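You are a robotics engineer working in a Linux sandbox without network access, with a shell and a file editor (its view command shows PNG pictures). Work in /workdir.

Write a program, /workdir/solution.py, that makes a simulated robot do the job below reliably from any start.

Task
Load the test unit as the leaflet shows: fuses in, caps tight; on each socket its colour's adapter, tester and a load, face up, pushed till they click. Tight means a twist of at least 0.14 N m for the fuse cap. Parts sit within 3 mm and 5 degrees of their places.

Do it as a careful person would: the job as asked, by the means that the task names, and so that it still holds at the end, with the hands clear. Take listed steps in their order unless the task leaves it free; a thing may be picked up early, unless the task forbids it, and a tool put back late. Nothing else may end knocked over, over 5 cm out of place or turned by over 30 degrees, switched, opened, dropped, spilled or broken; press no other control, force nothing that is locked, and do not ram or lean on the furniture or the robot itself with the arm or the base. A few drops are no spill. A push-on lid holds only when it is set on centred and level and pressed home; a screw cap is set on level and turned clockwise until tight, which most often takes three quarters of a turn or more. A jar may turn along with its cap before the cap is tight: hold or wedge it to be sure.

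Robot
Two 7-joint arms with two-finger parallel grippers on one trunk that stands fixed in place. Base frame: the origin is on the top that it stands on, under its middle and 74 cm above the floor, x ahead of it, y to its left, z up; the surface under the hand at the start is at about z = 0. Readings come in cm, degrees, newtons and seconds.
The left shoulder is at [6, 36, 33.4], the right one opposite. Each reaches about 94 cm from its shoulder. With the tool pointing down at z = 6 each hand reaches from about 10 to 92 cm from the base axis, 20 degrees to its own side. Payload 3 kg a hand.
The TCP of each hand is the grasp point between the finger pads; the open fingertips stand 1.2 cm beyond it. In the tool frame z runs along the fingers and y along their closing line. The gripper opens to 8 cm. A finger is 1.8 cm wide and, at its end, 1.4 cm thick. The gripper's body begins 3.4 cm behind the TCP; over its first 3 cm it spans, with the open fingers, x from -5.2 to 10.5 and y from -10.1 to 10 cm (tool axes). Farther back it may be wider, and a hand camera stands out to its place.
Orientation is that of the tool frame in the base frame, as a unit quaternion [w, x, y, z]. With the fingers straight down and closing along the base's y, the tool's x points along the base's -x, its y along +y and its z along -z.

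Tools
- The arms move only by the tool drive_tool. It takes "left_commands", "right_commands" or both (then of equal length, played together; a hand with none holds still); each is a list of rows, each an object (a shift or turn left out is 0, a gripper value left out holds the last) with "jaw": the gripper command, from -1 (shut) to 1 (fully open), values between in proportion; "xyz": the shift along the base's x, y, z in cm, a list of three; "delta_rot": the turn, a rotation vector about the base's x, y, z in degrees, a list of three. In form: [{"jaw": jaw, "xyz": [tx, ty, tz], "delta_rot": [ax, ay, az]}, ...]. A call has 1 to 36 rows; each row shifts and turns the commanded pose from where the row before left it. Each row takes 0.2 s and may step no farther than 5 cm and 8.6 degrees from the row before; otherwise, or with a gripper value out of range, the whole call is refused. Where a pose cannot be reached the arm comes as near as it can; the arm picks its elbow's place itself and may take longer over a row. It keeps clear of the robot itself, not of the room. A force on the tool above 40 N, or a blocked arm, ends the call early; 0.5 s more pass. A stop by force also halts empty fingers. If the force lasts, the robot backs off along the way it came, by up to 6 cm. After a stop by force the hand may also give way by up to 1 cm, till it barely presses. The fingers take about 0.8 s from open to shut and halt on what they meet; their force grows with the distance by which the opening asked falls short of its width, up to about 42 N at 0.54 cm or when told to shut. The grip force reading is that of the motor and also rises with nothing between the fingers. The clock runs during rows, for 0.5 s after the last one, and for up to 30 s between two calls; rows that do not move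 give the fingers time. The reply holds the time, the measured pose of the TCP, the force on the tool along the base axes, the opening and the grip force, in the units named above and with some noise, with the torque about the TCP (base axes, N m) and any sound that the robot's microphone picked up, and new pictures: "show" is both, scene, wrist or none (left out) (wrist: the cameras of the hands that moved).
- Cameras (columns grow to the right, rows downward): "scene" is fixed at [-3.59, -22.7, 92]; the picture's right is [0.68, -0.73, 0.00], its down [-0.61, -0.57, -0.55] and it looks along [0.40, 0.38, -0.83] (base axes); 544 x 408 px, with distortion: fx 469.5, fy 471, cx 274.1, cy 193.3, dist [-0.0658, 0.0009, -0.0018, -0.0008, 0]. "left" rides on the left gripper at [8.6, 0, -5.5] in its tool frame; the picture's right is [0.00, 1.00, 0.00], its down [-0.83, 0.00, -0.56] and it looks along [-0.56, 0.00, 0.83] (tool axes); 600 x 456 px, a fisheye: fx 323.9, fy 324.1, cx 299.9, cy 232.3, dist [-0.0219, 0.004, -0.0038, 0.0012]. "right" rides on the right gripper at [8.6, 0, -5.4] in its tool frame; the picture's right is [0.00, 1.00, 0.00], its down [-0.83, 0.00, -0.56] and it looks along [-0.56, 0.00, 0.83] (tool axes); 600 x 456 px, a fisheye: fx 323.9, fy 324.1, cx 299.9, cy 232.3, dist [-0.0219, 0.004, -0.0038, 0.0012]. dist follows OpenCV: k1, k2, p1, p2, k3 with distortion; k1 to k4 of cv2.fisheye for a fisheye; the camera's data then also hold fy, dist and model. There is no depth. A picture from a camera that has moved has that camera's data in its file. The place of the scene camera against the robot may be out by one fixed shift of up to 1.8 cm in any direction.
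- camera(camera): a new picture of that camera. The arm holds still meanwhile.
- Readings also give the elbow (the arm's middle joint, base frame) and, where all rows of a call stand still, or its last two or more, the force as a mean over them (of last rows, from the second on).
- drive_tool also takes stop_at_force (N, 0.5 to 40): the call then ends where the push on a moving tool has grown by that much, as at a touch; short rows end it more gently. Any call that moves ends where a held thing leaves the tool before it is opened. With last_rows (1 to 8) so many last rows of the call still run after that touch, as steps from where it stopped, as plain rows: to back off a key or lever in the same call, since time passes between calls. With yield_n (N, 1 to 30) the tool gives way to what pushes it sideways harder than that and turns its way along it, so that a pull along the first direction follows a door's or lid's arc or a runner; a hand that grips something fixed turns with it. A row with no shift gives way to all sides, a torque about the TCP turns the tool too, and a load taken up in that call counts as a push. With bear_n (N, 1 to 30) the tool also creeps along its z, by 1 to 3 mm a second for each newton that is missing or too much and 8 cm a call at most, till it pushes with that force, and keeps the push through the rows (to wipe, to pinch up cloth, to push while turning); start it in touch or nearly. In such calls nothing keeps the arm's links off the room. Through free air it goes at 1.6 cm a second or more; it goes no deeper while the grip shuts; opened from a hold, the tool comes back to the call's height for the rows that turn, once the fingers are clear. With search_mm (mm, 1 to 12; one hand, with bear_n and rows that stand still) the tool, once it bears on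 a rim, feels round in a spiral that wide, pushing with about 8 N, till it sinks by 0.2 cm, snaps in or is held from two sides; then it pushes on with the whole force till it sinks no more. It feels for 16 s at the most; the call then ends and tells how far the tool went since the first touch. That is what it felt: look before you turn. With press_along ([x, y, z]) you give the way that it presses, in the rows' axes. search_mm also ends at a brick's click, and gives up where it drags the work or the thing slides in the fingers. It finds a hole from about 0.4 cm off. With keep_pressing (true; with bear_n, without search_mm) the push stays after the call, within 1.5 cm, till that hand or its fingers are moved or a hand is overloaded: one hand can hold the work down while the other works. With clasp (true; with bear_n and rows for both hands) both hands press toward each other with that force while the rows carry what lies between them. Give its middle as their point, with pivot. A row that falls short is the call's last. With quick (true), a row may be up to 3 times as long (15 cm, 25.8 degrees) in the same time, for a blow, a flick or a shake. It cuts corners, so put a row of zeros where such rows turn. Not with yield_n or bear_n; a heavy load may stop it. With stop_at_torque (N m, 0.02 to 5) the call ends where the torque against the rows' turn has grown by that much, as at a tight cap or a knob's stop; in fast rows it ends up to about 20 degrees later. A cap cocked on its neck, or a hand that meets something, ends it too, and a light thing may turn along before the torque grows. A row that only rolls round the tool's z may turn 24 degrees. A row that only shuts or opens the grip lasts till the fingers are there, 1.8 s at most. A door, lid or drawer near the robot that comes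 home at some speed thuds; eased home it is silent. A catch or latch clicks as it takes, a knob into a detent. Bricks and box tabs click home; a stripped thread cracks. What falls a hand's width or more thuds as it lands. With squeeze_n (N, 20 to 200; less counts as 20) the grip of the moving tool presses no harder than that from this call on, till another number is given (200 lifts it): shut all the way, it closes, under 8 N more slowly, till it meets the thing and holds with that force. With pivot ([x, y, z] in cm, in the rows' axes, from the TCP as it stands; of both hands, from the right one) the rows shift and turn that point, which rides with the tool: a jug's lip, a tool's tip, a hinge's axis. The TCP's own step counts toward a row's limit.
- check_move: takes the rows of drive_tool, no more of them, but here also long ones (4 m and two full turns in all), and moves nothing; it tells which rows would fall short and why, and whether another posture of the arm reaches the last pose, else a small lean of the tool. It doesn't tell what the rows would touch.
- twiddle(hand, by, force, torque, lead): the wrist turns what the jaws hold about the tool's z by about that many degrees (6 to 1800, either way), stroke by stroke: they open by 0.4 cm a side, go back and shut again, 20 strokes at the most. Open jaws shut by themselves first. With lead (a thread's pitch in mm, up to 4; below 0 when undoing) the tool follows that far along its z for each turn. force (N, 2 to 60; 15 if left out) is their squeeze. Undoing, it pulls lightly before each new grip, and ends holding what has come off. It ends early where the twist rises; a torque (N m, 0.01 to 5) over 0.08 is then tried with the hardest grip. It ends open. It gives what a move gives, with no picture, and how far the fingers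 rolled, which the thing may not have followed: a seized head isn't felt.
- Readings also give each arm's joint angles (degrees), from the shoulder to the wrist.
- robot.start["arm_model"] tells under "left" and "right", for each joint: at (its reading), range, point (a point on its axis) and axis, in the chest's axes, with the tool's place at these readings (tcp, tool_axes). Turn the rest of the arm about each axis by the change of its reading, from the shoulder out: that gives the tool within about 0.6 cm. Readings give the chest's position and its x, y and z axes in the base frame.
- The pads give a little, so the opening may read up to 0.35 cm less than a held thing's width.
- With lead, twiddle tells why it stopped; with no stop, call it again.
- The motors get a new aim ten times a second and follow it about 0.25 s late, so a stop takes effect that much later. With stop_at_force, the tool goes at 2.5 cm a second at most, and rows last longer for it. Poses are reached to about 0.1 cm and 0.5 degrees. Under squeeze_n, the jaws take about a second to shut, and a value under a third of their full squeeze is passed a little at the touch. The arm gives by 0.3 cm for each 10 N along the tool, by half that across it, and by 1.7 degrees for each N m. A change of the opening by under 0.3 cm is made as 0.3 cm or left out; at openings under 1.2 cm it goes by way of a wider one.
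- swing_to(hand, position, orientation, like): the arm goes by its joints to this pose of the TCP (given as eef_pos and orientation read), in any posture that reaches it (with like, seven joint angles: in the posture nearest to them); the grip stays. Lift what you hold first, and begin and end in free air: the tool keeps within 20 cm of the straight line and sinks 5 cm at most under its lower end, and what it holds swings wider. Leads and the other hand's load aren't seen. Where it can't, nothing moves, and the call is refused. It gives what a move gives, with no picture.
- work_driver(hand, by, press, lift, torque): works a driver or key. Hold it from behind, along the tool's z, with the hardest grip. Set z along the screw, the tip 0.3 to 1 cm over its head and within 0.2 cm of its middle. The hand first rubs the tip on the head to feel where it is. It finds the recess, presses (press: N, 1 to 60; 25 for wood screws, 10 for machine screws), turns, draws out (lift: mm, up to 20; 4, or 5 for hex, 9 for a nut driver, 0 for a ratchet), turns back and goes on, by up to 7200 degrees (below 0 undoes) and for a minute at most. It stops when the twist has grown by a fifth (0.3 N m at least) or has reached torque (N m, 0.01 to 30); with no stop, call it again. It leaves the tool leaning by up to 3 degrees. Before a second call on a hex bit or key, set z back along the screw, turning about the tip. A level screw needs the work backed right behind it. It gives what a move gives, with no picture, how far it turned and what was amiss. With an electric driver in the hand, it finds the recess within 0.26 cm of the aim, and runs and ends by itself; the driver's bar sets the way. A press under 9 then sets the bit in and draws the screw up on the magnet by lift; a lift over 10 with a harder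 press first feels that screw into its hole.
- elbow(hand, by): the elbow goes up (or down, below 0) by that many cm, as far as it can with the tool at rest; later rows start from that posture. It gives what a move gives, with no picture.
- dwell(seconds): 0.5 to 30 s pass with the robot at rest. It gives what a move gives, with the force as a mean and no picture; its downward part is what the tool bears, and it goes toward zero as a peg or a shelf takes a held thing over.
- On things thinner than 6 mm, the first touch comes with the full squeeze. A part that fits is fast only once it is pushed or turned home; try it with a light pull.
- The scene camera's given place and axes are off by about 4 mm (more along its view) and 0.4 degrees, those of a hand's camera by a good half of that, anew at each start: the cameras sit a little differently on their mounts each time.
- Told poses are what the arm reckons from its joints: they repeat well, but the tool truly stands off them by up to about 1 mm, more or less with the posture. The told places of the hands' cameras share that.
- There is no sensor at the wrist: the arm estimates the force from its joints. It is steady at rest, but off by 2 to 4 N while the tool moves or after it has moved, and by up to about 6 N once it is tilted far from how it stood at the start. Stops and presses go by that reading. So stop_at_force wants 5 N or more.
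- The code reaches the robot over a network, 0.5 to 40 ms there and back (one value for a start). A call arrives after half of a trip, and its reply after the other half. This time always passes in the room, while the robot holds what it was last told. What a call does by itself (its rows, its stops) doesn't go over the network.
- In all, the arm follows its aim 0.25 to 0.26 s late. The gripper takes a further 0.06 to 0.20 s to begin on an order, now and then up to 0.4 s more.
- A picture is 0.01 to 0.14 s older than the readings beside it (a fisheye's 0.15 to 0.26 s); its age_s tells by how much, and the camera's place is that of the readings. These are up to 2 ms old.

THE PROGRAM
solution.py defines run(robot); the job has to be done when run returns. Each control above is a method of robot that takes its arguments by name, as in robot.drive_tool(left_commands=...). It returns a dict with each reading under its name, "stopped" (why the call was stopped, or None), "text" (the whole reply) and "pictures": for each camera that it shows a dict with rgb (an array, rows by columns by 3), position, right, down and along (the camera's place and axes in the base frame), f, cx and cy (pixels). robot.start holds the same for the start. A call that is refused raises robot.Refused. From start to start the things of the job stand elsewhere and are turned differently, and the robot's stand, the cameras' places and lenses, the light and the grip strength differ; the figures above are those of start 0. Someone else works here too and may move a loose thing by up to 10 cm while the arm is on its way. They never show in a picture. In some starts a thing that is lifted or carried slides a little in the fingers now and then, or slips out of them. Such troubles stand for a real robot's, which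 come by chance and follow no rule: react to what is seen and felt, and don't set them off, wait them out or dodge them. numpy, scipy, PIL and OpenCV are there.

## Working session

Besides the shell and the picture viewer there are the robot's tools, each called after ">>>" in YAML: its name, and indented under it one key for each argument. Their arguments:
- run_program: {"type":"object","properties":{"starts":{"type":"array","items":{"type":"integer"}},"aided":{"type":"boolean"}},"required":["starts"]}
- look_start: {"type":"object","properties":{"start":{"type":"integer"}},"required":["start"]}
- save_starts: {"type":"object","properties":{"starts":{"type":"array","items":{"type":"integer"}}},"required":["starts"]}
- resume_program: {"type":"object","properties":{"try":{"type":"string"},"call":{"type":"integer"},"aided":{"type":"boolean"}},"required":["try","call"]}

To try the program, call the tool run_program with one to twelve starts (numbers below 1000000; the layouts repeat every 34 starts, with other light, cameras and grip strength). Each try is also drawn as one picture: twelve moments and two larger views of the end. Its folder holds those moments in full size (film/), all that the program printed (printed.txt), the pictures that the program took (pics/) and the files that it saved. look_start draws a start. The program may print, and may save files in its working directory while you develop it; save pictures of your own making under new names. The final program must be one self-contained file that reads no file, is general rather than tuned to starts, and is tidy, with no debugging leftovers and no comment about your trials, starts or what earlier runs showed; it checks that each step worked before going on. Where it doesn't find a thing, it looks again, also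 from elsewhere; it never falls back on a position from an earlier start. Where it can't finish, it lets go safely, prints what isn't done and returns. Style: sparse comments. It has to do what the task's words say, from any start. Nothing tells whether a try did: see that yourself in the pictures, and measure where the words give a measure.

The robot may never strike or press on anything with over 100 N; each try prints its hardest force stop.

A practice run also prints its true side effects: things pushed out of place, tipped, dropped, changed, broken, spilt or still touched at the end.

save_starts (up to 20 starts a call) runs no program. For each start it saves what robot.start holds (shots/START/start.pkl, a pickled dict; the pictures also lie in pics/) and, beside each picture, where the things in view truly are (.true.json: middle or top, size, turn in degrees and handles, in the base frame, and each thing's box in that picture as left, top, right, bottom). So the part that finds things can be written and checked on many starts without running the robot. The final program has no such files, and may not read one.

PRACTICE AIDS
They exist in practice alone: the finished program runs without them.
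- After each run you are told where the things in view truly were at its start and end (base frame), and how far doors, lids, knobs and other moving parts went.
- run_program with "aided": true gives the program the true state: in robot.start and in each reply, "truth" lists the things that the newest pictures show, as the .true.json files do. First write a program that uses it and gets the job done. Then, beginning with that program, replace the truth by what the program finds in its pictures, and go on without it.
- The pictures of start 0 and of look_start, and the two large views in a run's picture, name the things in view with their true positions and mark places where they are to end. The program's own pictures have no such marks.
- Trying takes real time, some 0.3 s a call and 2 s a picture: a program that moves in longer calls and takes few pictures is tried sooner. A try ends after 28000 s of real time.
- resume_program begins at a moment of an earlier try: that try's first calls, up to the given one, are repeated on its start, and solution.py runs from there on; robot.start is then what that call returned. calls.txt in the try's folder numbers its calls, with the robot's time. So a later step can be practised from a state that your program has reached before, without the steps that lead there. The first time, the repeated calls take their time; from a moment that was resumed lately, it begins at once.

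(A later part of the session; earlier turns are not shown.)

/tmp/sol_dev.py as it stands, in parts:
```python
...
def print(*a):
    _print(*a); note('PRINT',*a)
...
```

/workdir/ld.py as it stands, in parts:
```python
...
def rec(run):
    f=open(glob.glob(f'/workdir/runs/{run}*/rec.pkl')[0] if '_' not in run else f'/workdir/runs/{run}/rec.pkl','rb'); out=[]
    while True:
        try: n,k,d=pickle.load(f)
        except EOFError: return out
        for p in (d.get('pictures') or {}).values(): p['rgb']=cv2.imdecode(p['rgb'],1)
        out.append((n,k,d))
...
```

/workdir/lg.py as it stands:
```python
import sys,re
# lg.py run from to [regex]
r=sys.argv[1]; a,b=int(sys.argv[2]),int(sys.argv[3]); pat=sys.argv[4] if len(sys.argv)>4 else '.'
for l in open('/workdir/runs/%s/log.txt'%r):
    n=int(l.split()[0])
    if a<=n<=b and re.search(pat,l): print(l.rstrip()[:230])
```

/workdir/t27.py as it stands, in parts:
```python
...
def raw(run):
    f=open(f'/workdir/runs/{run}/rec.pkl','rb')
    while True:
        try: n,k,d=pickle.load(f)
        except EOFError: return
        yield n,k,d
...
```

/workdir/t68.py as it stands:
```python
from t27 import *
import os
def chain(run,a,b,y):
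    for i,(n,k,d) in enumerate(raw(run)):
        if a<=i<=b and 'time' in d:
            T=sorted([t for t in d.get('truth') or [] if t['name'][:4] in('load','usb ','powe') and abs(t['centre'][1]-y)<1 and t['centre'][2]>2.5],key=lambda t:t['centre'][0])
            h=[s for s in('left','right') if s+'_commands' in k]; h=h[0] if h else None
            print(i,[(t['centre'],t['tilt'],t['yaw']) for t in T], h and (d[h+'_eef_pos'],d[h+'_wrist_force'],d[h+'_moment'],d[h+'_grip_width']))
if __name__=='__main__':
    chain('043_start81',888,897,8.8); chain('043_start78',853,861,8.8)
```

>>> run_program:
  starts: [102,103,104,105,106,107,108,109,110,111,112,113]

```text
start 102: the program ran to its end; ended at 1252 s after 904 calls; force stops 1, the hardest at 40 N; side effects: none; picture: runs/048_start102/film.png
truly, at the start (base frame, cm): cartridge fuse middle [43.7, 33.0, 1.9], turned 73.0 degrees; cartridge fuse middle [39.8, 3.7, 1.9], turned 166.0 degrees; cartridge fuse middle [36.3, 21.1, 1.9], turned -79.0 degrees; cartridge fuse middle [14.0, -1.0, 1.9], turned -179.0 degrees; power adapter middle [38.0, 39.8, 1.6], turned -85.0 degrees; usb tester middle [23.4, -12.2, 0.8], turned -78.0 degrees; load resistor middle [32.0, 10.0, 1.0], turned -114.0 degrees; fuse cap middle [18.2, 20.8, 1.4], turned -49.0 degrees; power adapter middle [28.6, 40.0, 1.6], turned -94.0 degrees; usb tester middle [22.1, 1.3, 0.8], turned -91.0 degrees; load resistor middle [37.0, -9.4, 1.0], turned -114.0 degrees; fuse cap middle [43.2, 20.6, 1.4], turned -102.0 degrees; power adapter middle [38.4, 47.0, 1.6], turned -87.0 degrees; usb tester middle [37.1, -2.0, 0.8], turned -93.0 degrees; load resistor middle [39.8, 11.8, 1.0], turned -117.0 degrees; fuse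 cap middle [38.9, 58.0, 1.4], turned 112.0 degrees
truly, at the end (base frame, cm): power adapter middle [43.3, 31.3, 3.2], turned -90.0 degrees; usb tester middle [37.7, 31.2, 3.2], turned -90.0 degrees; load resistor middle [32.8, 23.7, 3.1], turned -90.0 degrees; fuse cap middle [49.7, 8.8, 7.2], turned -64.0 degrees; power adapter middle [43.3, 23.8, 3.2], turned -90.0 degrees; usb tester middle [37.7, 23.7, 3.1], turned -90.0 degrees; load resistor middle [32.8, 16.2, 3.1], turned -90.0 degrees; fuse cap middle [49.7, 16.3, 7.2], turned -102.0 degrees; power adapter middle [43.3, 16.3, 3.2], turned -90.0 degrees; usb tester middle [37.7, 16.3, 3.1], turned -90.0 degrees; load resistor middle [32.8, 31.2, 3.1], turned -90.0 degrees; fuse cap middle [49.7, 23.8, 7.2], turned 52.0 degrees; power adapter middle [43.3, 8.8, 3.2], turned -90.0 degrees; usb tester middle [37.7, 8.7, 3.1], turned -90.0 degrees; load resistor middle [32.8, 8.7, 3.1], turned -90.0 degrees; fuse cap middle [49.7, 31.3, 7.2], turned 44.0 degrees
The test unit is loaded.

start 103: the program ran to its end; ended at 1187 s after 850 calls; force stops 0; side effects: none; picture: runs/048_start103/film.png
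truly, at the start (base frame, cm): cartridge fuse middle [19.3, -6.0, 1.9], turned 4.0 degrees; cartridge fuse middle [26.6, 29.5, 1.9], turned -10.0 degrees; cartridge fuse middle [14.8, 7.6, 1.9], turned 1.0 degrees; cartridge fuse middle [39.1, 56.0, 1.9], turned 98.0 degrees; power adapter middle [37.8, 38.7, 1.6], turned -90.0 degrees; usb tester middle [25.7, -11.3, 0.8], turned -110.0 degrees; load resistor middle [25.1, 7.6, 1.0], turned -74.0 degrees; fuse cap middle [14.3, -1.5, 1.4], turned -132.0 degrees; power adapter middle [27.9, 40.8, 1.6], turned -89.0 degrees; usb tester middle [24.9, -3.3, 0.8], turned -120.0 degrees; load resistor middle [35.8, -12.3, 1.0], turned -111.0 degrees; fuse cap middle [14.5, 16.6, 1.4], turned -166.0 degrees; power adapter middle [38.6, 46.8, 1.6], turned -87.0 degrees; usb tester middle [36.1, -3.7, 0.8], turned -72.0 degrees; load resistor middle [38.7, 9.2, 1.0], turned -120.0 degrees; fuse cap middle [61.9, 47.8, 1.4], turned -159.0 degrees
truly, at the end (base frame, cm): power adapter middle [43.3, 31.3, 3.2], turned -90.0 degrees; usb tester middle [37.7, 31.3, 3.2], turned -90.0 degrees; load resistor middle [32.8, 31.3, 3.1], turned -90.0 degrees; fuse cap middle [49.7, 23.8, 7.2], turned -162.0 degrees; power adapter middle [43.3, 23.7, 3.2], turned -90.0 degrees; usb tester middle [37.7, 23.8, 3.2], turned -90.0 degrees; load resistor middle [32.8, 16.3, 3.1], turned -90.0 degrees; fuse cap middle [49.7, 16.3, 7.2], turned -121.0 degrees; power adapter middle [43.3, 16.2, 3.2], turned -90.0 degrees; usb tester middle [37.7, 16.3, 3.2], turned -90.0 degrees; load resistor middle [32.8, 23.8, 3.1], turned -90.0 degrees; fuse cap middle [49.7, 8.8, 7.2], turned -69.0 degrees; power adapter middle [43.3, 8.8, 3.2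], turned -90.0 degrees; usb tester middle [37.7, 8.8, 3.2], turned -90.0 degrees; load resistor middle [32.8, 8.8, 3.1], turned -90.0 degrees; fuse cap middle [49.7, 31.3, 7.2], turned -4.0 degrees
The test unit is loaded.

start 104: the program ran to its end; ended at 1212 s after 874 calls; force stops 0; side effects: none; picture: runs/048_start104/film.png
truly, at the start (base frame, cm): cartridge fuse middle [40.4, -27.1, 1.9], turned -94.0 degrees; cartridge fuse middle [36.1, -28.9, 1.9], turned -41.0 degrees; cartridge fuse middle [41.5, -10.6, 1.9], turned -27.0 degrees; cartridge fuse middle [30.4, -16.3, 1.9], turned -116.0 degrees; power adapter middle [37.6, 0.4, 1.6], turned -84.0 degrees; usb tester middle [22.6, -43.6, 0.8], turned -117.0 degrees; load resistor middle [23.8, -32.8, 1.0], turned -102.0 degrees; fuse cap middle [14.2, -5.9, 1.4], turned 111.0 degrees; power adapter middle [28.6, 0.0, 1.6], turned -94.0 degrees; usb tester middle [25.7, -38.2, 0.8], turned -91.0 degrees; load resistor middle [33.5, -52.6, 1.0], turned -102.0 degrees; fuse cap middle [38.3, -21.5, 1.4], turned -89.0 degrees; power adapter middle [38.4, 7.0, 1.6], turned -87.0 degrees; usb tester middle [33.3, -43.0, 0.8], turned -89.0 degrees; load resistor middle [48.1, -41.1, 1.0], turned -89.0 degrees; fuse cap middle [32.0, -26.5, 1.4], turned -90.0 degrees
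truly, at the end (base frame, cm): cartridge fuse middle [49.7, -8.7, 6.1], turned -96.0 degrees; cartridge fuse middle [49.7, -23.7, 6.1], turned -33.0 degrees; cartridge fuse middle [49.7, -31.3, 6.1], turned 5.0 degrees; cartridge fuse middle [49.7, -16.2, 6.1], turned -123.0 degrees; power adapter middle [43.3, -8.7, 3.2], turned -90.0 degrees; usb tester middle [37.7, -8.7, 3.1], turned -90.0 degrees; load resistor middle [32.8, -16.2, 3.0], turned -90.0 degrees; fuse cap middle [49.7, -23.7, 7.2], turned 96.0 degrees; power adapter middle [43.3, -16.2, 3.2], turned -90.0 degrees; usb tester middle [37.7, -16.2, 3.1], turned -90.0 degrees; load resistor middle [32.8, -23.7, 3.0], turned -90.0 degrees; fuse cap middle [49.7, -16.2, 7.2], turned -89.0 degrees; power adapter middle [43.3, -23.7, 3.2], turned -90.0 degrees; usb tester middle [37.7, -23.7, 3.1], turned -90.0 degrees; load resistor middle [32.8, -31.2, 3.1], turned -90.0 degrees; fuse cap middle [49.7, -8.7, 7.2], turned -105.0 degrees
red channel, adapter: something is in the hand's way
The test unit is loaded.

start 105: the program ran to its end; ended at 1201 s after 869 calls; force stops 0; side effects: none; picture: runs/048_start105/film.png
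truly, at the start (base frame, cm): cartridge fuse middle [40.0, 54.8, 1.9], turned -127.0 degrees; cartridge fuse middle [20.1, 45.8, 1.9], turned -61.0 degrees; cartridge fuse middle [30.5, 16.0, 1.9], turned 92.0 degrees; cartridge fuse middle [34.1, 2.8, 1.9], turned 161.0 degrees; power adapter middle [38.7, 39.5, 1.6], turned -84.0 degrees; usb tester middle [19.5, -7.4, 0.8], turned -74.0 degrees; load resistor middle [16.3, 4.5, 1.0], turned -108.0 degrees; fuse cap middle [35.1, 16.0, 1.4], turned 178.0 degrees; power adapter middle [26.5, 40.3, 1.6], turned -89.0 degrees; usb tester middle [18.9, 10.3, 0.8], turned -82.0 degrees; load resistor middle [33.5, -12.6, 1.0], turned -75.0 degrees; fuse cap middle [37.0, 22.7, 1.4], turned 3.0 degrees; power adapter middle [37.7, 46.7, 1.6], turned -84.0 degrees; usb tester middle [45.9, -3.6, 0.8], turned -97.0 degrees; load resistor middle [42.1, 9.5, 1.0], turned -74.0 degrees; fuse cap middle [37.7, 28.4, 1.4], turned 42.0 degrees
truly, at the end (base frame, cm): power adapter middle [43.3, 31.3, 3.2], turned -90.0 degrees; usb tester middle [37.7, 31.3, 3.2], turned -90.0 degrees; load resistor middle [32.8, 31.3, 3.1], turned -90.0 degrees; fuse cap middle [49.7, 23.8, 7.2], turned 163.0 degrees; power adapter middle [43.3, 23.8, 3.2], turned -90.0 degrees; usb tester middle [37.7, 23.8, 3.2], turned -90.0 degrees; load resistor middle [32.8, 8.8, 3.1], turned -90.0 degrees; fuse cap middle [49.7, 31.3, 7.2], turned -26.0 degrees; power adapter middle [43.3, 16.3, 3.2], turned -90.0 degrees; usb tester middle [37.7, 16.3, 3.1], turned -90.0 degrees; load resistor middle [32.8, 23.8, 3.2], turned -90.0 degrees; fuse cap middle [49.7, 16.3, 7.2], turned 42.0 degrees; power adapter middle [43.3, 8.8, 3.2], turned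 -90.0 degrees; usb tester middle [37.7, 8.8, 3.2], turned -90.0 degrees; load resistor middle [32.8, 16.3, 3.1], turned -90.0 degrees; fuse cap middle [49.7, 8.8, 7.2], turned 32.0 degrees
blue channel, load: the load slipped out
The test unit is loaded.

start 106: the program ran to its end; ended at 1229 s after 863 calls; force stops 0; side effects: none; picture: runs/048_start106/film.png
truly, at the start (base frame, cm): cartridge fuse middle [18.2, -19.8, 1.9], turned -136.0 degrees; cartridge fuse middle [24.9, -24.7, 1.9], turned -160.0 degrees; cartridge fuse middle [20.4, -53.9, 1.9], turned -153.0 degrees; cartridge fuse middle [35.4, -13.1, 1.9], turned -141.0 degrees; power adapter middle [38.5, 0.8, 1.6], turned -87.0 degrees; usb tester middle [24.4, -44.1, 0.8], turned -67.0 degrees; load resistor middle [29.1, -31.3, 1.0], turned -58.0 degrees; fuse cap middle [41.6, -51.0, 1.4], turned 18.0 degrees; power adapter middle [26.7, 0.1, 1.6], turned -93.0 degrees; usb tester middle [18.7, -26.2, 0.8], turned -63.0 degrees; load resistor middle [34.3, -48.2, 1.0], turned -99.0 degrees; fuse cap middle [30.0, -21.8, 1.4], turned 142.0 degrees; power adapter middle [38.4, 7.0, 1.6], turned -87.0 degrees; usb tester middle [37.0, -32.2, 0.8], turned -101.0 degrees; load resistor middle [48.0, -41.9, 1.0], turned -106.0 degrees; fuse cap middle [49.4, 4.9, 1.4], turned -153.0 degrees
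truly, at the end (base frame, cm): cartridge fuse middle [49.7, -23.8, 6.1], turned -155.0 degrees; cartridge fuse middle [49.7, -8.8, 6.1], turned -143.0 degrees; power adapter middle [43.3, -8.8, 3.2], turned -90.0 degrees; usb tester middle [37.7, -8.7, 3.2], turned -90.0 degrees; load resistor middle [32.8, -16.2, 3.1], turned -90.0 degrees; fuse cap middle [49.7, -8.7, 7.2], turned 3.0 degrees; power adapter middle [43.3, -16.2, 3.2], turned -90.0 degrees; usb tester middle [37.7, -16.2, 3.1], turned -90.0 degrees; load resistor middle [32.8, -8.7, 3.1], turned -90.0 degrees; fuse cap middle [49.7, -16.2, 7.2], turned 142.0 degrees; power adapter middle [43.3, -23.7, 3.2], turned -90.0 degrees; usb tester middle [37.7, -23.7, 3.2], turned -90.0 degrees; load resistor middle [32.8, -23.8, 3.1], turned -90.0 degrees; fuse cap middle [49.7, -23.7, 7.2], turned -94.0 degrees; power adapter middle [43.3, -31.3, 3.2], turned -90.0 degrees; usb tester middle [37.7, -31.3, 3.2], turned -90.0 degrees
yellow channel, adapter: the yellow adapter is not where it was
The test unit is loaded.

start 107: the program ran to its end; ended at 1104 s after 836 calls; force stops 0; side effects: none; picture: runs/048_start107/film.png
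truly, at the start (base frame, cm): cartridge fuse middle [40.1, 25.7, 1.9], turned -47.0 degrees; cartridge fuse middle [43.0, 10.1, 1.9], turned -94.0 degrees; cartridge fuse middle [35.2, 18.6, 1.9], turned -44.0 degrees; cartridge fuse middle [34.9, 28.0, 1.9], turned -10.0 degrees; power adapter middle [38.5, 40.3, 1.6], turned -82.0 degrees; usb tester middle [27.9, -9.9, 0.8], turned -100.0 degrees; load resistor middle [17.2, 1.0, 1.0], turned -113.0 degrees; fuse cap middle [28.6, 21.6, 1.4], turned 24.0 degrees; power adapter middle [29.4, 40.7, 1.6], turned -90.0 degrees; usb tester middle [20.6, 16.1, 0.8], turned -97.0 degrees; load resistor middle [40.4, -13.3, 1.0], turned -97.0 degrees; fuse cap middle [42.5, 4.7, 1.4], turned -93.0 degrees; power adapter middle [38.4, 47.0, 1.6], turned -87.0 degrees; usb tester middle [29.2, -3.3, 0.8], turned -89.0 degrees; load resistor middle [43.6, -1.6, 1.0], turned -70.0 degrees; fuse cap middle [39.5, 31.6, 1.4], turned -61.0 degrees
truly, at the end (base frame, cm): power adapter middle [43.3, 31.3, 3.2], turned -90.0 degrees; usb tester middle [37.7, 31.3, 3.1], turned -90.0 degrees; load resistor middle [32.8, 16.3, 2.9], turned -90.0 degrees; fuse cap middle [49.7, 16.3, 7.2], turned 39.0 degrees; power adapter middle [43.3, 23.8, 3.2], turned -90.0 degrees; usb tester middle [37.7, 23.8, 3.1], turned -90.0 degrees; load resistor middle [32.8, 23.8, 3.1], turned -90.0 degrees; fuse cap middle [49.7, 23.8, 7.2], turned -108.0 degrees; power adapter middle [43.3, 16.3, 3.2], turned -90.0 degrees; usb tester middle [37.7, 16.3, 3.1], turned -90.0 degrees; load resistor middle [32.8, 8.8, 3.1], turned -90.0 degrees; fuse cap middle [49.7, 31.3, 7.2], turned -61.0 degrees; power adapter middle [43.3, 8.8, 3.2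], turned -90.0 degrees; usb tester middle [37.7, 8.8, 3.1], turned -90.0 degrees; load resistor middle [32.8, 31.3, 3.1], turned -90.0 degrees; fuse cap middle [49.7, 8.8, 7.2], turned 178.0 degrees
The test unit is loaded.

start 108: the program ran to its end; ended at 1098 s after 802 calls; force stops 0; side effects: none; picture: runs/048_start108/film.png
truly, at the start (base frame, cm): cartridge fuse middle [48.2, 41.2, 1.9], turned 26.0 degrees; cartridge fuse middle [31.8, 23.3, 1.9], turned 152.0 degrees; cartridge fuse middle [41.0, 6.1, 1.9], turned -144.0 degrees; cartridge fuse middle [11.6, 7.2, 1.9], turned -91.0 degrees; power adapter middle [38.0, 39.8, 1.6], turned -85.0 degrees; usb tester middle [20.6, -7.8, 0.8], turned -80.0 degrees; load resistor middle [17.3, 7.1, 1.0], turned -64.0 degrees; fuse cap middle [40.1, 19.2, 1.4], turned 105.0 degrees; power adapter middle [29.4, 40.4, 1.6], turned -98.0 degrees; usb tester middle [23.0, -0.9, 0.8], turned -102.0 degrees; load resistor middle [34.5, -9.7, 1.0], turned -95.0 degrees; fuse cap middle [39.9, 26.0, 1.4], turned 13.0 degrees; power adapter middle [38.4, 47.0, 1.6], turned -87.0 degrees; usb tester middle [32.8, -3.1, 0.8], turned -93.0 degrees; load resistor middle [43.6, -1.3, 1.0], turned -69.0 degrees; fuse cap middle [29.4, 13.7, 1.4], turned -5.0 degrees
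truly, at the end (base frame, cm): power adapter middle [43.3, 31.3, 3.2], turned -90.0 degrees; usb tester middle [37.7, 31.3, 3.1], turned -90.0 degrees; load resistor middle [32.8, 31.3, 3.1], turned -90.0 degrees; fuse cap middle [49.7, 23.8, 7.2], turned 90.0 degrees; power adapter middle [43.3, 23.8, 3.2], turned -90.0 degrees; usb tester middle [37.7, 23.8, 3.2], turned -90.0 degrees; load resistor middle [32.8, 8.8, 3.1], turned -90.0 degrees; fuse cap middle [49.7, 8.8, 7.2], turned 13.0 degrees; power adapter middle [43.3, 16.3, 3.2], turned -90.0 degrees; usb tester middle [37.7, 16.3, 3.1], turned -90.0 degrees; load resistor middle [32.8, 16.3, 3.0], turned -90.0 degrees; fuse cap middle [49.7, 16.3, 7.2], turned -5.0 degrees; power adapter middle [43.3, 8.8, 3.2], turned -90.0 degrees; usb tester middle [37.7, 8.8, 3.2], turned -90.0 degrees; load resistor middle [32.8, 23.8, 3.1], turned -90.0 degrees; fuse cap middle [49.7, 31.3, 7.2], turned -102.0 degrees
The test unit is loaded.

start 109: the program ran to its end; ended at 1541 s after 1089 calls; force stops 1, the hardest at 40 N; side effects: none; picture: runs/048_start109/film.png
truly, at the start (base frame, cm): cartridge fuse middle [47.7, 7.5, 1.9], turned 14.0 degrees; cartridge fuse middle [26.3, -31.8, 1.9], turned 138.0 degrees; cartridge fuse middle [43.6, -26.4, 1.9], turned 72.0 degrees; power adapter middle [38.8, 0.5, 1.6], turned -85.0 degrees; usb tester middle [20.1, -49.2, 0.8], turned -80.0 degrees; load resistor middle [22.0, -43.9, 1.0], turned -79.0 degrees; fuse cap middle [22.2, -37.4, 1.4], turned -33.0 degrees; power adapter middle [28.6, 0.0, 1.6], turned -94.0 degrees; usb tester middle [33.6, -27.8, 0.8], turned -78.0 degrees; load resistor middle [37.5, -52.6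, 1.0], turned -109.0 degrees; fuse cap middle [28.7, -52.4, 1.4], turned -69.0 degrees; power adapter middle [38.4, 7.0, 1.6], turned -87.0 degrees; usb tester middle [31.0, -42.9, 0.8], turned -76.0 degrees; load resistor middle [43.4, -41.2, 1.0], turned -75.0 degrees; fuse cap middle [54.2, 12.5, 1.4], turned -6.0 degrees; power adapter middle [29.5, 6.4, 1.6], turned -92.0 degrees
truly, at the end (base frame, cm): cartridge fuse middle [49.7, -8.8, 6.1], turned 19.0 degrees; cartridge fuse middle [49.7, -31.2, 6.1], turned 87.0 degrees; power adapter middle [43.3, -8.7, 3.2], turned -90.0 degrees; usb tester middle [37.7, -8.7, 3.2], turned -90.0 degrees; load resistor middle [32.8, -23.7, 2.8], turned -90.0 degrees; fuse cap middle [49.7, -31.2, 7.2], turned -49.0 degrees; power adapter middle [43.3, -16.2, 3.2], turned -90.0 degrees; usb tester middle [37.7, -16.2, 3.1], turned -90.0 degrees; load resistor middle [32.8, -8.7, 3.1], turned -90.0 degrees; fuse cap middle [49.7, -23.7, 7.2], turned -52.0 degrees; power adapter middle [43.3, -23.7, 3.2], turned -90.0 degrees; usb tester middle [37.7, -23.7, 3.0], turned -90.0 degrees; load resistor middle [32.8, -31.2, 3.1], turned -90.0 degrees; fuse cap middle [49.7, -8.7, 7.2], turned 53.0 degrees; power adapter middle [43.3, -31.3, 3.2], turned -90.0 degrees; usb tester middle [37.7, -31.2, 3.1], turned -90.0 degrees
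yellow channel, tester: the yellow tester slipped out
red channel, load: the load slipped out
green channel, load: the load is not all the way home
green channel, load: the arm stopped: out of reach
green channel, load: the load is not all the way home
green channel, load: the load is not all the way home
green channel, load: the load is not all the way home
Not done: load of the green channel

start 110: the program ran to its end; ended at 1577 s after 1141 calls; force stops 0; side effects: none; picture: runs/048_start110/film.png
truly, at the start (base frame, cm): cartridge fuse middle [12.1, 19.1, 1.9], turned -105.0 degrees; cartridge fuse middle [43.3, 54.9, 1.9], turned 12.0 degrees; cartridge fuse middle [22.1, 17.6, 1.9], turned 42.0 degrees; cartridge fuse middle [37.8, 20.5, 1.9], turned 72.0 degrees; power adapter middle [38.0, 40.3, 1.6], turned -83.0 degrees; usb tester middle [23.7, -11.5, 0.8], turned -113.0 degrees; load resistor middle [25.4, -2.9, 1.0], turned -70.0 degrees; fuse cap middle [12.6, 4.0, 1.4], turned 103.0 degrees; power adapter middle [28.6, 40.0, 1.6], turned -94.0 degrees; usb tester middle [18.6, 11.9, 0.8], turned -63.0 degrees; load resistor middle [35.1, -11.9, 1.0], turned -92.0 degrees; fuse cap middle [17.1, 39.1, 1.4], turned -176.0 degrees; power adapter middle [38.4, 47.0, 1.6], turned -87.0 degrees; usb tester middle [45.0, -3.0, 0.8], turned -70.0 degrees; load resistor middle [33.5, 8.8, 1.0], turned -53.0 degrees; fuse cap middle [38.5, 26.0, 1.4], turned -47.0 degrees
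truly, at the end (base frame, cm): power adapter middle [43.3, 31.3, 3.2], turned -90.0 degrees; usb tester middle [37.7, 31.2, 3.1], turned -90.0 degrees; load resistor middle [32.8, 23.7, 3.1], turned -90.0 degrees; fuse cap middle [49.7, 16.3, 7.2], turned 133.0 degrees; power adapter middle [43.3, 23.8, 3.2], turned -90.0 degrees; usb tester middle [37.7, 23.7, 3.1], turned -90.0 degrees; load resistor middle [32.8, 16.2, 2.9], turned -90.0 degrees; fuse cap middle [49.7, 8.8, 7.2], turned -135.0 degrees; power adapter middle [43.3, 16.3, 3.2], turned -90.0 degrees; usb tester middle [37.7, 16.2, 3.1], turned -90.0 degrees; load resistor middle [32.8, 8.7, 3.1], turned -90.0 degrees; fuse cap middle [49.7, 31.3, 7.2], turned -50.0 degrees; power adapter middle [43.3, 8.8, 3.2], turned -90.0 degrees; usb tester middle [37.7, 8.8, 3.1], turned -90.0 degrees; load resistor middle [32.8, 31.2, 3.0], turned -90.0 degrees; fuse cap middle [49.7, 23.8, 7.2], turned 103.0 degrees
blue channel, cap: the cap is not where it was
yellow channel, adapter: the yellow adapter slipped out
blue channel, adapter: the blue adapter slipped out
green channel, load: the load slipped out
green channel, load: the load is not all the way home
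green channel, load: the load is not all the way home
The test unit is loaded.

start 111: the program ran to its end; ended at 1234 s after 895 calls; force stops 0; side effects: none; picture: runs/048_start111/film.png
truly, at the start (base frame, cm): cartridge fuse middle [24.9, -22.1, 1.9], turned -160.0 degrees; cartridge fuse middle [37.4, -25.9, 1.9], turned -25.0 degrees; cartridge fuse middle [43.9, -11.3, 1.9], turned -20.0 degrees; power adapter middle [38.0, -0.2, 1.6], turned -85.0 degrees; usb tester middle [29.6, -51.9, 0.8], turned -76.0 degrees; load resistor middle [26.1, -43.7, 1.0], turned -88.0 degrees; fuse cap middle [12.1, -5.4, 1.4], turned 13.0 degrees; power adapter middle [27.4, 0.7, 1.6], turned -90.0 degrees; usb tester middle [20.8, -35.0, 0.8], turned -61.0 degrees; load resistor middle [38.4, -52.3, 1.0], turned -65.0 degrees; fuse cap middle [33.2, -12.0, 1.4], turned 178.0 degrees; power adapter middle [38.4, 7.0, 1.6], turned -87.0 degrees; usb tester middle [36.3, -44.4, 0.8], turned -79.0 degrees; load resistor middle [43.2, -38.8, 1.0], turned -90.0 degrees; fuse cap middle [39.2, -33.2, 1.4], turned -71.0 degrees; power adapter middle [29.2, 6.9, 1.6], turned -91.0 degrees
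truly, at the end (base frame, cm): cartridge fuse middle [49.7, -8.8, 6.1], turned -34.0 degrees; cartridge fuse middle [49.7, -23.8, 6.1], turned -20.0 degrees; power adapter middle [43.3, -8.7, 3.2], turned -90.0 degrees; usb tester middle [37.7, -8.7, 3.2], turned -90.0 degrees; load resistor middle [32.8, -16.3, 3.1], turned -90.0 degrees; fuse cap middle [49.7, -23.7, 7.2], turned -2.0 degrees; power adapter middle [43.3, -16.2, 3.2], turned -90.0 degrees; usb tester middle [37.7, -16.2, 3.2], turned -90.0 degrees; load resistor middle [32.8, -31.2, 3.1], turned -90.0 degrees; fuse cap middle [49.7, -16.2, 7.2], turned 178.0 degrees; power adapter middle [43.3, -23.7, 3.2], turned -90.0 degrees; usb tester middle [37.7, -23.7, 3.1], turned -90.0 degrees; load resistor middle [32.8, -8.8, 3.1], turned -90.0 degrees; fuse cap middle [49.7, -31.2, 7.2], turned -114.0 degrees; power adapter middle [43.3, -31.2, 3.2], turned -90.0 degrees; usb tester middle [37.7, -31.2, 3.2], turned -90.0 degrees
red channel, load: the load slipped out
The test unit is loaded.

start 112: the program ran to its end; ended at 1351 s after 922 calls; force stops 0; side effects: none; picture: runs/048_start112/film.png
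truly, at the start (base frame, cm): cartridge fuse middle [53.7, 45.7, 1.9], turned 103.0 degrees; cartridge fuse middle [21.8, 14.8, 1.9], turned 118.0 degrees; cartridge fuse middle [27.1, 12.3, 1.9], turned 166.0 degrees; cartridge fuse middle [41.1, 18.5, 1.9], turned 47.0 degrees; power adapter middle [38.7, 40.1, 1.6], turned -83.0 degrees; usb tester middle [13.3, 3.4, 0.8], turned -66.0 degrees; load resistor middle [23.0, -2.5, 1.0], turned -86.0 degrees; fuse cap middle [39.2, 9.8, 1.4], turned -173.0 degrees; power adapter middle [30.2, 40.4, 1.6], turned -89.0 degrees; usb tester middle [22.7, 7.3, 0.8], turned -94.0 degrees; load resistor middle [48.3, -13.6, 1.0], turned -87.0 degrees; fuse cap middle [28.4, 25.9, 1.4], turned 107.0 degrees; power adapter middle [37.2, 46.5, 1.6], turned -91.0 degrees; usb tester middle [32.9, -2.2, 0.8], turned -86.0 degrees; load resistor middle [53.7, -5.8, 1.0], turned -113.0 degrees; fuse cap middle [39.8, 56.1, 1.4], turned 51.0 degrees
truly, at the end (base frame, cm): power adapter middle [43.3, 31.3, 3.2], turned -90.0 degrees; usb tester middle [37.7, 31.3, 3.2], turned -90.0 degrees; load resistor middle [32.8, 31.3, 3.1], turned -90.0 degrees; fuse cap middle [49.7, 23.8, 7.2], turned -173.0 degrees; power adapter middle [43.3, 23.8, 3.2], turned -90.0 degrees; usb tester middle [37.7, 23.8, 3.2], turned -90.0 degrees; load resistor middle [32.8, 23.8, 3.1], turned -90.0 degrees; fuse cap middle [49.7, 16.3, 7.2], turned 106.0 degrees; power adapter middle [43.3, 16.3, 3.2], turned -90.0 degrees; usb tester middle [37.7, 16.3, 3.1], turned -90.0 degrees; load resistor middle [32.8, 8.8, 3.1], turned -90.0 degrees; fuse cap middle [49.7, 31.3, 7.2], turned 8.0 degrees; power adapter middle [43.3, 8.8, 3.2], turned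 -90.0 degrees; usb tester middle [37.7, 8.8, 3.2], turned -90.0 degrees; load resistor middle [32.8, 16.3, 3.1], turned -90.0 degrees; fuse cap middle [49.7, 8.8, 7.2], turned 124.0 degrees
blue channel, cap: the cap is not where it was
The test unit is loaded.

start 113: the program ran to its end; ended at 1451 s after 1053 calls; force stops 0; side effects: none; picture: runs/048_start113/film.png
truly, at the start (base frame, cm): cartridge fuse middle [40.1, -10.6, 1.9], turned -105.0 degrees; cartridge fuse middle [38.8, -27.2, 1.9], turned -44.0 degrees; cartridge fuse middle [43.2, -13.8, 1.9], turned 146.0 degrees; power adapter middle [38.0, -0.2, 1.6], turned -85.0 degrees; usb tester middle [24.6, -49.9, 0.8], turned -82.0 degrees; load resistor middle [20.9, -44.1, 1.0], turned -83.0 degrees; fuse cap middle [17.6, -9.3, 1.4], turned 133.0 degrees; power adapter middle [28.6, 0.0, 1.6], turned -94.0 degrees; usb tester middle [25.6, -28.1, 0.8], turned -89.0 degrees; load resistor middle [34.0, -51.9, 1.0], turned -123.0 degrees; fuse cap middle [27.5, -34.5, 1.4], turned -178.0 degrees; power adapter middle [38.4, 7.0, 1.6], turned -87.0 degrees; usb tester middle [34.6, -43.0, 0.8], turned -76.0 degrees; load resistor middle [48.2, -42.2, 1.0], turned -89.0 degrees; fuse cap middle [31.6, -8.0, 1.4], turned -133.0 degrees; power adapter middle [28.4, 6.7, 1.6], turned -92.0 degrees
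truly, at the end (base frame, cm): cartridge fuse middle [49.7, -16.2, 6.1], turned -103.0 degrees; cartridge fuse middle [49.7, -8.8, 6.1], turned -45.0 degrees; cartridge fuse middle [49.7, -23.7, 6.1], turned 146.0 degrees; power adapter middle [43.3, -8.7, 3.2], turned -90.0 degrees; usb tester middle [37.7, -8.8, 3.2], turned -90.0 degrees; load resistor middle [32.8, -31.3, 3.1], turned -90.0 degrees; fuse cap middle [49.7, -23.7, 7.2], turned 133.0 degrees; power adapter middle [43.3, -16.2, 3.2], turned -90.0 degrees; usb tester middle [37.7, -16.3, 3.2], turned -90.0 degrees; load resistor middle [32.8, -16.3, 3.2], turned -90.0 degrees; fuse cap middle [49.7, -31.2, 7.2], turned -178.0 degrees; power adapter middle [43.3, -23.7, 3.2], turned -90.0 degrees; usb tester middle [37.7, -23.8, 3.1], turned -90.0 degrees; load resistor middle [32.8, -23.8, 2.9], turned -90.0 degrees; fuse cap middle [49.7, -16.2, 7.2], turned -177.0 degrees; power adapter middle [43.3, -31.2, 3.2], turned -90.0 degrees
yellow channel, load: the load slipped out
green channel, load: something is in the hand's way
green channel, load: the load is not all the way home
green channel, load: the load is not all the way home
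green channel, load: the load is not all the way home
green channel, load: the load is not all the way home
Not done: load of the green channel
```

```bash
cd /workdir && ls runs/048_start109 runs/048_start109/film; ls runs/048_start109/pics | tail -30; tail -120 runs/048_start109/calls.txt | cut -c1-200
```

```text
runs/048_start109:
calls.txt
film
film.png
pics
printed.txt
solution.py

runs/048_start109/film:
00_0s.png
01_58s.png
02_105s.png
03_162s.png
04_263s.png
05_364s.png
06_557s.png
07_762s.png
08_957s.png
09_1118s.png
10_1376s.png
11_1541s.png
924_right.json
924_right.png
927_right.json
927_right.png
930_right.json
930_right.png
938_right.json
938_right.png
940_right.json
940_right.png
944_right.json
944_right.png
948_right.json
948_right.png
951_right.json
951_right.png
954_right.json
954_right.png
967_right.json
967_right.png
971_right.json
971_right.png
976_right.json
976_right.png
979_right.json
979_right.png
987_right.json
987_right.png
989_right.json
989_right.png
965 1373.4 s drive_tool
966 1373.4 s camera
967 1376.5 s drive_tool
968 1376.5 s check_move
969 1379.8 s drive_tool
970 1382.0 s drive_tool
971 1383.1 s drive_tool
972 1385.3 s drive_tool
973 1386.2 s drive_tool
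974 1387.6 s drive_tool
975 1388.5 s drive_tool
976 1390.0 s swing_to
977 1390.9 s drive_tool
978 1393.1 s swing_to
979 1393.2 s camera
980 1394.8 s drive_tool
981 1394.8 s camera
982 1396.4 s drive_tool
983 1396.4 s camera
984 1398.0 s drive_tool
985 1398.0 s camera
986 1400.3 s drive_tool
987 1400.3 s check_move
988 1403.5 s drive_tool
989 1405.7 s drive_tool
990 1406.8 s drive_tool
991 1409.0 s drive_tool
992 1409.9 s drive_tool
993 1411.3 s drive_tool
994 1412.5 s drive_tool
995 1413.8 s swing_to
996 1414.7 s drive_tool
997 1416.9 s swing_to
998 1416.9 s camera
999 1418.5 s drive_tool
1000 1418.5 s camera
1001 1420.2 s drive_tool
1002 1420.2 s camera
1003 1421.8 s drive_tool
1004 1421.8 s camera
1005 1424.6 s drive_tool
1006 1424.7 s check_move
1007 1427.9 s drive_tool
1008 1430.1 s drive_tool
1009 1431.2 s drive_tool
1010 1433.4 s drive_tool
1011 1434.3 s drive_tool
1012 1435.7 s drive_tool
1013 1436.7 s drive_tool
1014 1438.1 s swing_to
1015 1439.1 s drive_tool
1016 1441.2 s swing_to
1017 1441.3 s camera
1018 1442.9 s drive_tool
1019 1442.9 s camera
1020 1447.6 s drive_tool
1021 1447.6 s check_move
1022 1452.2 s drive_tool
1023 1452.2 s camera
1024 1453.0 s drive_tool
1025 1455.1 s drive_tool
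1026 1456.7 s drive_tool
1027 1456.8 s camera
1028 1457.9 s drive_tool
1029 1459.3 s drive_tool
1030 1459.3 s camera
1031 1461.1 s drive_tool
1032 1462.8 s drive_tool
1033 1462.8 s camera
1034 1464.0 s drive_tool
1035 1465.7 s drive_tool
1036 1467.8 s drive_tool
1037 1468.8 s drive_tool
1038 1470.2 s drive_tool
1039 1471.1 s drive_tool
1040 1472.0 s drive_tool
1041 1472.1 s camera
1042 1473.7 s drive_tool
1043 1473.7 s camera
1044 1481.8 s drive_tool
1045 1481.9 s check_move
1046 1488.6 s drive_tool
1047 1488.6 s camera
1048 1489.4 s drive_tool
1049 1491.5 s drive_tool
1050 1492.9 s drive_tool
1051 1494.2 s drive_tool
1052 1497.2 s swing_to
1053 1499.2 s drive_tool
1054 1499.2 s check_move
1055 1502.7 s drive_tool
1056 1504.8 s drive_tool
1057 1505.9 s drive_tool
1058 1507.0 s drive_tool
1059 1510.4 s swing_to
1060 1513.1 s drive_tool
1061 1513.2 s check_move
1062 1517.1 s drive_tool
1063 1517.1 s camera
1064 1517.9 s drive_tool
1065 1519.9 s drive_tool
1066 1521.1 s drive_tool
1067 1521.1 s camera
1068 1522.3 s drive_tool
1069 1524.8 s drive_tool
1070 1524.9 s camera
1071 1526.4 s drive_tool
1072 1528.1 s drive_tool
1073 1528.2 s camera
1074 1529.3 s drive_tool
1075 1531.4 s drive_tool
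1076 1533.5 s drive_tool
1077 1534.5 s drive_tool
1078 1535.8 s drive_tool
1079 1536.8 s drive_tool
1080 1537.7 s drive_tool
1081 1537.8 s camera
1082 1539.3 s drive_tool
1083 1539.4 s camera
1084 1540.8 s drive_tool
```

View /workdir/runs/048_start109/film.png

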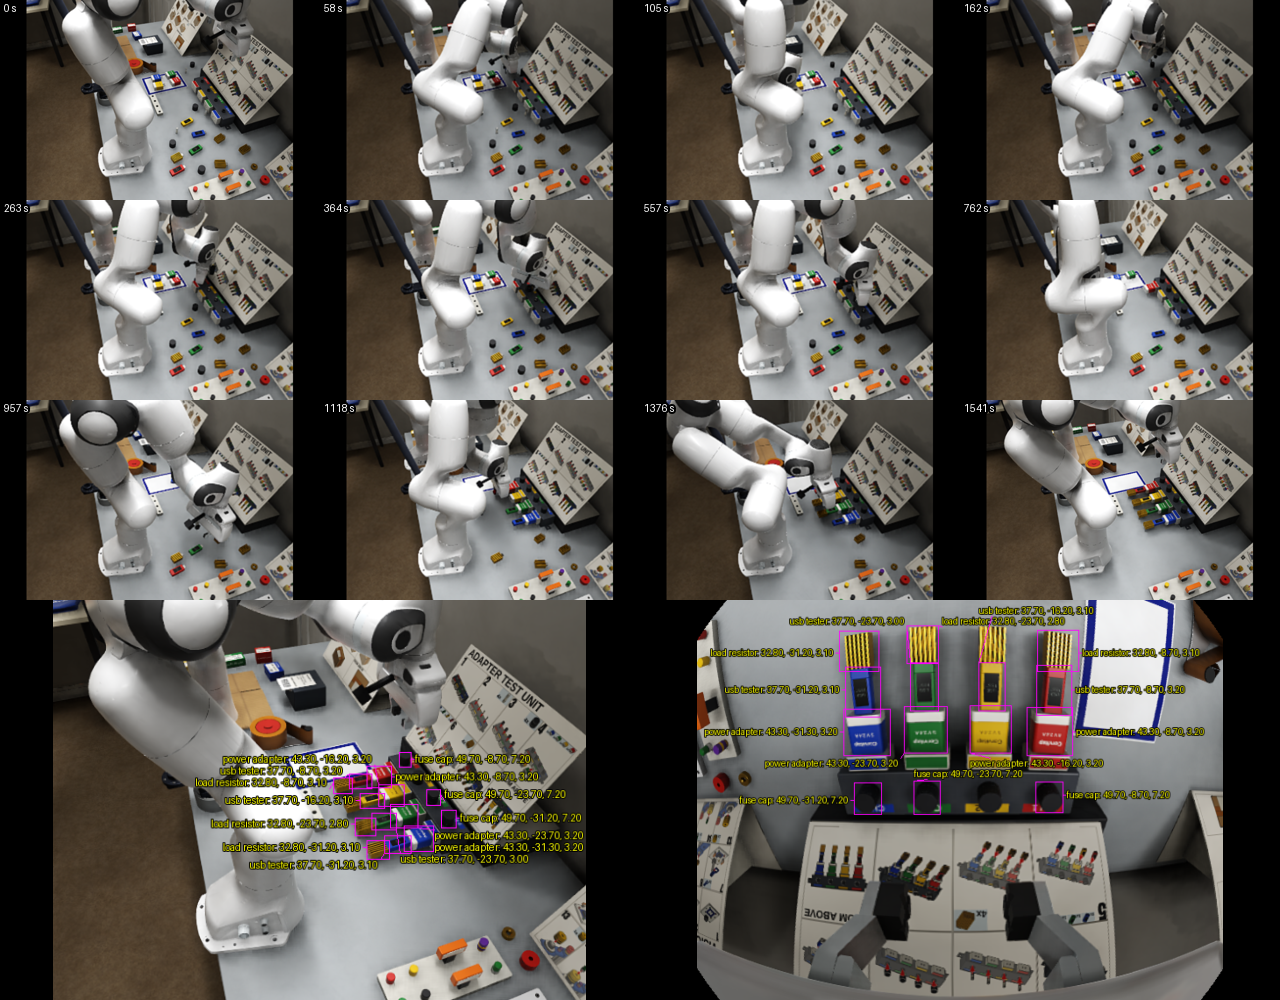

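```bash
cd /workdir && python3 - <<'E'
import sys; sys.path.insert(0,'/workdir')
from t27 import *
import glob,collections,os
R=collections.defaultdict(collections.Counter)
for f in sorted(glob.glob('runs/04[357]_*/rec.pkl')):
    run=f.split('/')[1]; S={}
    for n,k,d in raw(run):
        for t in d.get('truth') or []:
            if t['name'][:4] in('load','usb ','powe') and t['centre'][2]>2.2 and t['centre'][2]<3.5 and abs(t['yaw']+90)<2: S[t['name'][:4],round((t['centre'][1]-1.25)/2.5)]=t
    ys=sorted({y for n,y in S if n=='powe'})
    for (n,y),t in S.items():
        if y in ys and n=='load': R[n,ys[-1]>0,3-ys.index(y)][t['centre'][2]]+=1
for k in sorted(R): print(k,sorted(R[k].items()))
E
python3 lg.py 047_start83 690 720; python3 -c "
from t68 import *
chain('047_start83',692,716,-16.25)"
```

```text
('load', False, -1) [(3.1, 2), (3.2, 1)]
('load', False, 0) [(3.0, 3), (3.1, 3)]
('load', False, 1) [(3.1, 8), (3.2, 1)]
('load', False, 2) [(2.9, 1), (3.0, 2), (3.1, 5), (3.2, 1)]
('load', False, 3) [(3.0, 1), (3.1, 12), (3.2, 1)]
('load', True, 0) [(3.1, 5), (3.2, 2)]
('load', True, 1) [(3.1, 14)]
('load', True, 2) [(2.4, 1), (3.0, 1), (3.1, 8)]
('load', True, 3) [(3.0, 3), (3.1, 9), (3.2, 1)]
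690 954 hand [-1 0] 1.00
692 957 probe load [0 0] [0.52 -0.05 -0.06] None
693 959 at load [-0.3 -0.07 -0.19] snap
698 964 sight 0.82 [0.01 -0.01 0.04] -0.02
700 965 sight 0.80 [0.04 0.05 0.05] -0.02
700 965 seen load 0.79 -0.28 2.91 OFF
706 974 shut 2.73 -2.37 0.47
707 976 at load [-0.29 -0.09 -0.26] None
712 980 sight 0.84 [-0.01 0.01 0.04] 0.04
714 982 sight 0.76 [-0.02 0.06 0.03] 0.02
714 982 seen load 0.86 -0.26 2.93
714 982 pick load [-23.8 -23.85] 1.62 [-2.4 0 0.7 0 35 0] 4.30 True 0
718 990 low 1 0.75 [-0.02 -0.04 0.06] 0.63
718 990 face 1.00
692 [([37.7, -16.2, 3.2], 90, -90.0), ([43.3, -16.2, 3.2], 90, -90.0)] ([31.33, -8.78, 3.65], [-0.6, -1.9, 1.5], [0.14, 0.06, -0.01], 2.73)
693 [([37.7, -16.2, 3.2], 90, -90.0), ([43.3, -16.2, 3.2], 90, -90.0)] ([31.87, -8.81, 3.55], [-25.0, -2.7, 4.3], [0.08, -0.16, -0.11], 2.73)
694 [([37.7, -16.2, 3.2], 90, -90.0), ([43.3, -16.2, 3.2], 90, -90.0)] ([31.88, -8.76, 3.77], [-13.2, -2.1, -4.1], [0.16, 0.37, -0.01], 2.73)
695 [([37.7, -16.2, 3.2], 90, -90.0), ([43.3, -16.2, 3.2], 90, -90.0)] ([31.88, -8.76, 3.79], [0.8, -1.9, -0.2], [0.24, 0.14, 0.02], 3.74)
696 [([37.7, -16.2, 3.2], 90, -90.0), ([43.3, -16.2, 3.2], 90, -90.0)] ([32.37, -8.62, 13.28], [0.1, 0.5, 1.4], [-0.08, -0.04, -0.04], 3.74)
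697 [([37.7, -16.2, 3.2], 90, -90.0), ([43.3, -16.2, 3.2], 90, -90.0)] ([35.22, -8.66, 12.76], [-1.6, 0.0, 0.0], [-0.01, -0.11, 0.07], 3.74)
699 [([37.7, -16.2, 3.2], 90, -90.0), ([43.3, -16.2, 3.2], 90, -90.0)] ([34.74, -23.68, 12.62], [1.3, -1.4, 1.7], [0.15, 0.19, 0.0], 3.74)
701 [([37.7, -16.2, 3.2], 90, -90.0), ([43.3, -16.2, 3.2], 90, -90.0)] ([31.69, -8.66, 13.04], [-0.1, -0.5, 0.3], [0.08, 0.03, 0.07], 4.03)
702 [([37.7, -16.2, 3.2], 90, -90.0), ([43.3, -16.2, 3.2], 90, -90.0)] None
704 [([37.7, -16.2, 3.2], 90, -90.0), ([43.3, -16.2, 3.2], 90, -90.0)] ([31.87, -8.74, 7.04], [-1.1, -0.6, 2.1], [0.18, -0.06, 0.08], 4.03)
705 [([37.7, -16.2, 3.2], 90, -90.0), ([43.3, -16.2, 3.2], 90, -90.0)] ([31.92, -8.75, 3.41], [-0.7, -2.0, 3.2], [0.19, -0.05, 0.14], 4.03)
706 [([37.7, -16.2, 3.2], 90, -90.0), ([43.3, -16.2, 3.2], 90, -90.0)] ([31.9, -8.76, 3.41], [-0.9, -1.2, 2.6], [0.06, -0.03, 0.09], 2.73)
707 [([37.7, -16.2, 3.2], 90, -90.0), ([43.3, -16.2, 3.2], 90, -90.0)] ([31.92, -8.83, 3.39], [-23.5, -0.6, 5.2], [0.12, -0.09, 0.0], 2.73)
708 [([37.7, -16.2, 3.2], 90, -90.0), ([43.3, -16.2, 3.2], 90, -90.0)] ([31.93, -8.79, 3.76], [-15.0, 1.0, 0.6], [-0.03, -0.09, -0.01], 2.73)
709 [([37.7, -16.2, 3.2], 90, -90.0), ([43.3, -16.2, 3.2], 90, -90.0)] ([31.92, -8.79, 3.75], [-1.0, 0.2, 1.1], [-0.01, -0.08, -0.02], 3.74)
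710 [([37.7, -16.2, 3.2], 90, -90.0), ([43.3, -16.2, 3.2], 90, -90.0)] ([32.45, -8.65, 13.13], [0.6, -1.4, 0.9], [0.19, 0.06, -0.06], 3.74)
711 [([37.7, -16.2, 3.2], 90, -90.0), ([43.3, -16.2, 3.2], 90, -90.0)] ([35.21, -8.66, 12.6], [-0.3, -0.9, 1.4], [0.12, -0.17, 0.02], 3.74)
713 [([37.7, -16.2, 3.2], 90, -90.0), ([43.3, -16.2, 3.2], 90, -90.0)] ([34.75, -23.66, 12.57], [1.0, -0.5, 0.8], [0.23, 0.11, 0.01], 3.74)
715 [([37.7, -16.2, 3.2], 90, -90.0), ([43.3, -16.2, 3.2], 90, -90.0)] ([26.36, -43.9, 12.97], [1.1, -0.6, -0.1], [0.15, 0.3, -0.12], 4.34)
```

```bash
cd /workdir && ls runs | tail -42 | head -6; grep -h EXP runs/044*/log.txt | cut -c1-160
```

```text
044_start1
044_start2
045_start79
045_start83
045_start84
045_start85
154 226 EXP 0 0.05 32.8,3.0/91 37.7,3.1/91 F-26,4 | 32.8,3.1/91 37.7,3.1/91 F-22,1 | 32.8,3.0/91 37.7,3.1/91 F0,1
159 233 EXP 0 0.13 32.8,3.0/91 37.7,3.1/91 F-24,3 | 32.8,3.1/91 37.7,3.1/90 F-23,1 | 32.8,3.1/91 37.7,3.1/91 F-0,1
164 239 EXP 0 0.20 32.8,3.0/90 37.7,3.1/91 F-24,4 | 32.8,3.2/90 37.7,3.2/90 F-22,1 | 32.8,3.1/90 37.7,3.2/90 F-1,0
169 246 EXP 0 0.30 32.8,3.1/90 37.7,3.1/91 F-26,3 | 32.8,3.2/90 37.7,3.2/90 F-23,-1 | 32.8,3.1/90 37.7,3.1/91 F-0,0
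174 252 EXP 0 0.45 32.8,3.0/90 37.7,3.1/91 F-27,3 | 32.8,3.3/89 37.7,3.2/89 F-22,-2 | 32.8,3.0/91 37.7,3.1/91 F-0,-0
179 258 EXP 0.30 0.05 32.8,2.9/91 37.7,3.0/92 F-25,4 | 32.8,2.9/91 37.7,3.1/92 F-15,3 | 32.8,3.0/91 37.7,3.1/92 F-1,0
184 265 EXP 0.30 0.13 32.8,2.9/91 37.7,3.1/92 F-24,4 | 32.8,3.1/91 37.7,3.2/90 F-15,-1 | 32.8,3.1/91 37.7,3.1/91 F-2,1
189 271 EXP 0.30 0.20 32.8,3.0/90 37.7,3.1/91 F-24,2 | 32.8,3.2/90 37.7,3.2/90 F-16,-1 | 32.8,3.1/90 37.7,3.1/90 F-2,-0
194 278 EXP 0.30 0.30 32.8,3.0/90 37.7,3.1/91 F-25,3 | 32.8,3.3/90 37.7,3.2/89 F-12,-3 | 32.8,3.1/91 37.7,3.1/91 F-0,-0
199 284 EXP 0.30 0.45 32.8,3.0/91 37.7,3.1/91 F-24,4 | 32.8,3.3/90 37.7,3.2/89 F-12,-4 | 32.8,3.1/91 37.7,3.1/91 F-1,-1
204 291 EXP 0 0.05 32.8,3.0/90 37.7,3.1/91 F-24,3 | 32.8,3.0/90 37.7,3.1/91 F-27,2 | 32.8,3.1/91 37.7,3.1/91 F-1,-1
209 297 EXP 0 0.13 32.8,3.0/90 37.7,3.1/91 F-24,3 | 32.8,3.2/90 37.7,3.2/90 F-26,0 | 32.8,3.1/90 37.7,3.2/90 F-0,-1
214 303 EXP 0 0.20 32.8,3.1/90 37.7,3.1/90 F-24,2 | 32.8,3.2/90 37.7,3.2/90 F-24,-1 | 32.8,3.1/91 37.7,3.1/91 F-0,0
219 310 EXP 0 0.30 32.8,3.0/90 37.7,3.1/91 F-24,4 | 32.8,3.2/90 37.7,3.2/90 F-23,-1 | 32.8,3.1/91 37.7,3.1/91 F-0,-0
224 316 EXP 0 0.45 32.8,3.1/90 37.7,3.1/91 F-24,2 | 32.8,3.3/90 37.7,3.2/89 F-23,-3 | 32.8,3.0/91 37.7,3.1/91 F-1,0
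229 323 EXP 0.30 0.05 32.8,3.0/91 37.7,3.1/91 F-24,4 | 32.8,3.0/91 37.7,3.1/91 F-15,3 | 32.8,3.0/91 37.7,3.1/91 F-1,1
234 329 EXP 0.30 0.13 32.8,3.0/91 37.7,3.1/91 F-24,3 | 32.8,3.1/91 37.7,3.2/90 F-12,-2 | 32.8,3.0/91 37.7,3.1/91 F-0,0
239 335 EXP 0.30 0.20 32.8,3.0/91 37.7,3.1/91 F-24,3 | 32.8,3.2/90 37.7,3.2/90 F-17,0 | 32.8,3.1/90 37.7,3.2/90 F-1,1
244 342 EXP 0.30 0.30 32.8,3.0/90 37.7,3.1/91 F-27,4 | 32.8,3.3/90 37.7,3.3/89 F-13,-3 | 32.8,3.1/91 37.7,3.1/91 F-1,1
249 348 EXP 0.30 0.45 32.8,3.0/91 37.7,3.1/91 F-25,4 | 32.8,3.2/90 37.7,3.2/90 F-10,-2 | 32.8,3.1/91 37.7,3.1/90 F-1,-0
```

>>> save_starts:
  starts: [109,110,113]

```text
shots/109: start.pkl, pics/000_scene.true.json, pics/000_right.true.json, pics/000_left.true.json
shots/110: start.pkl, pics/000_scene.true.json, pics/000_right.true.json, pics/000_left.true.json
shots/113: start.pkl, pics/000_scene.true.json, pics/000_right.true.json, pics/000_left.true.json
```

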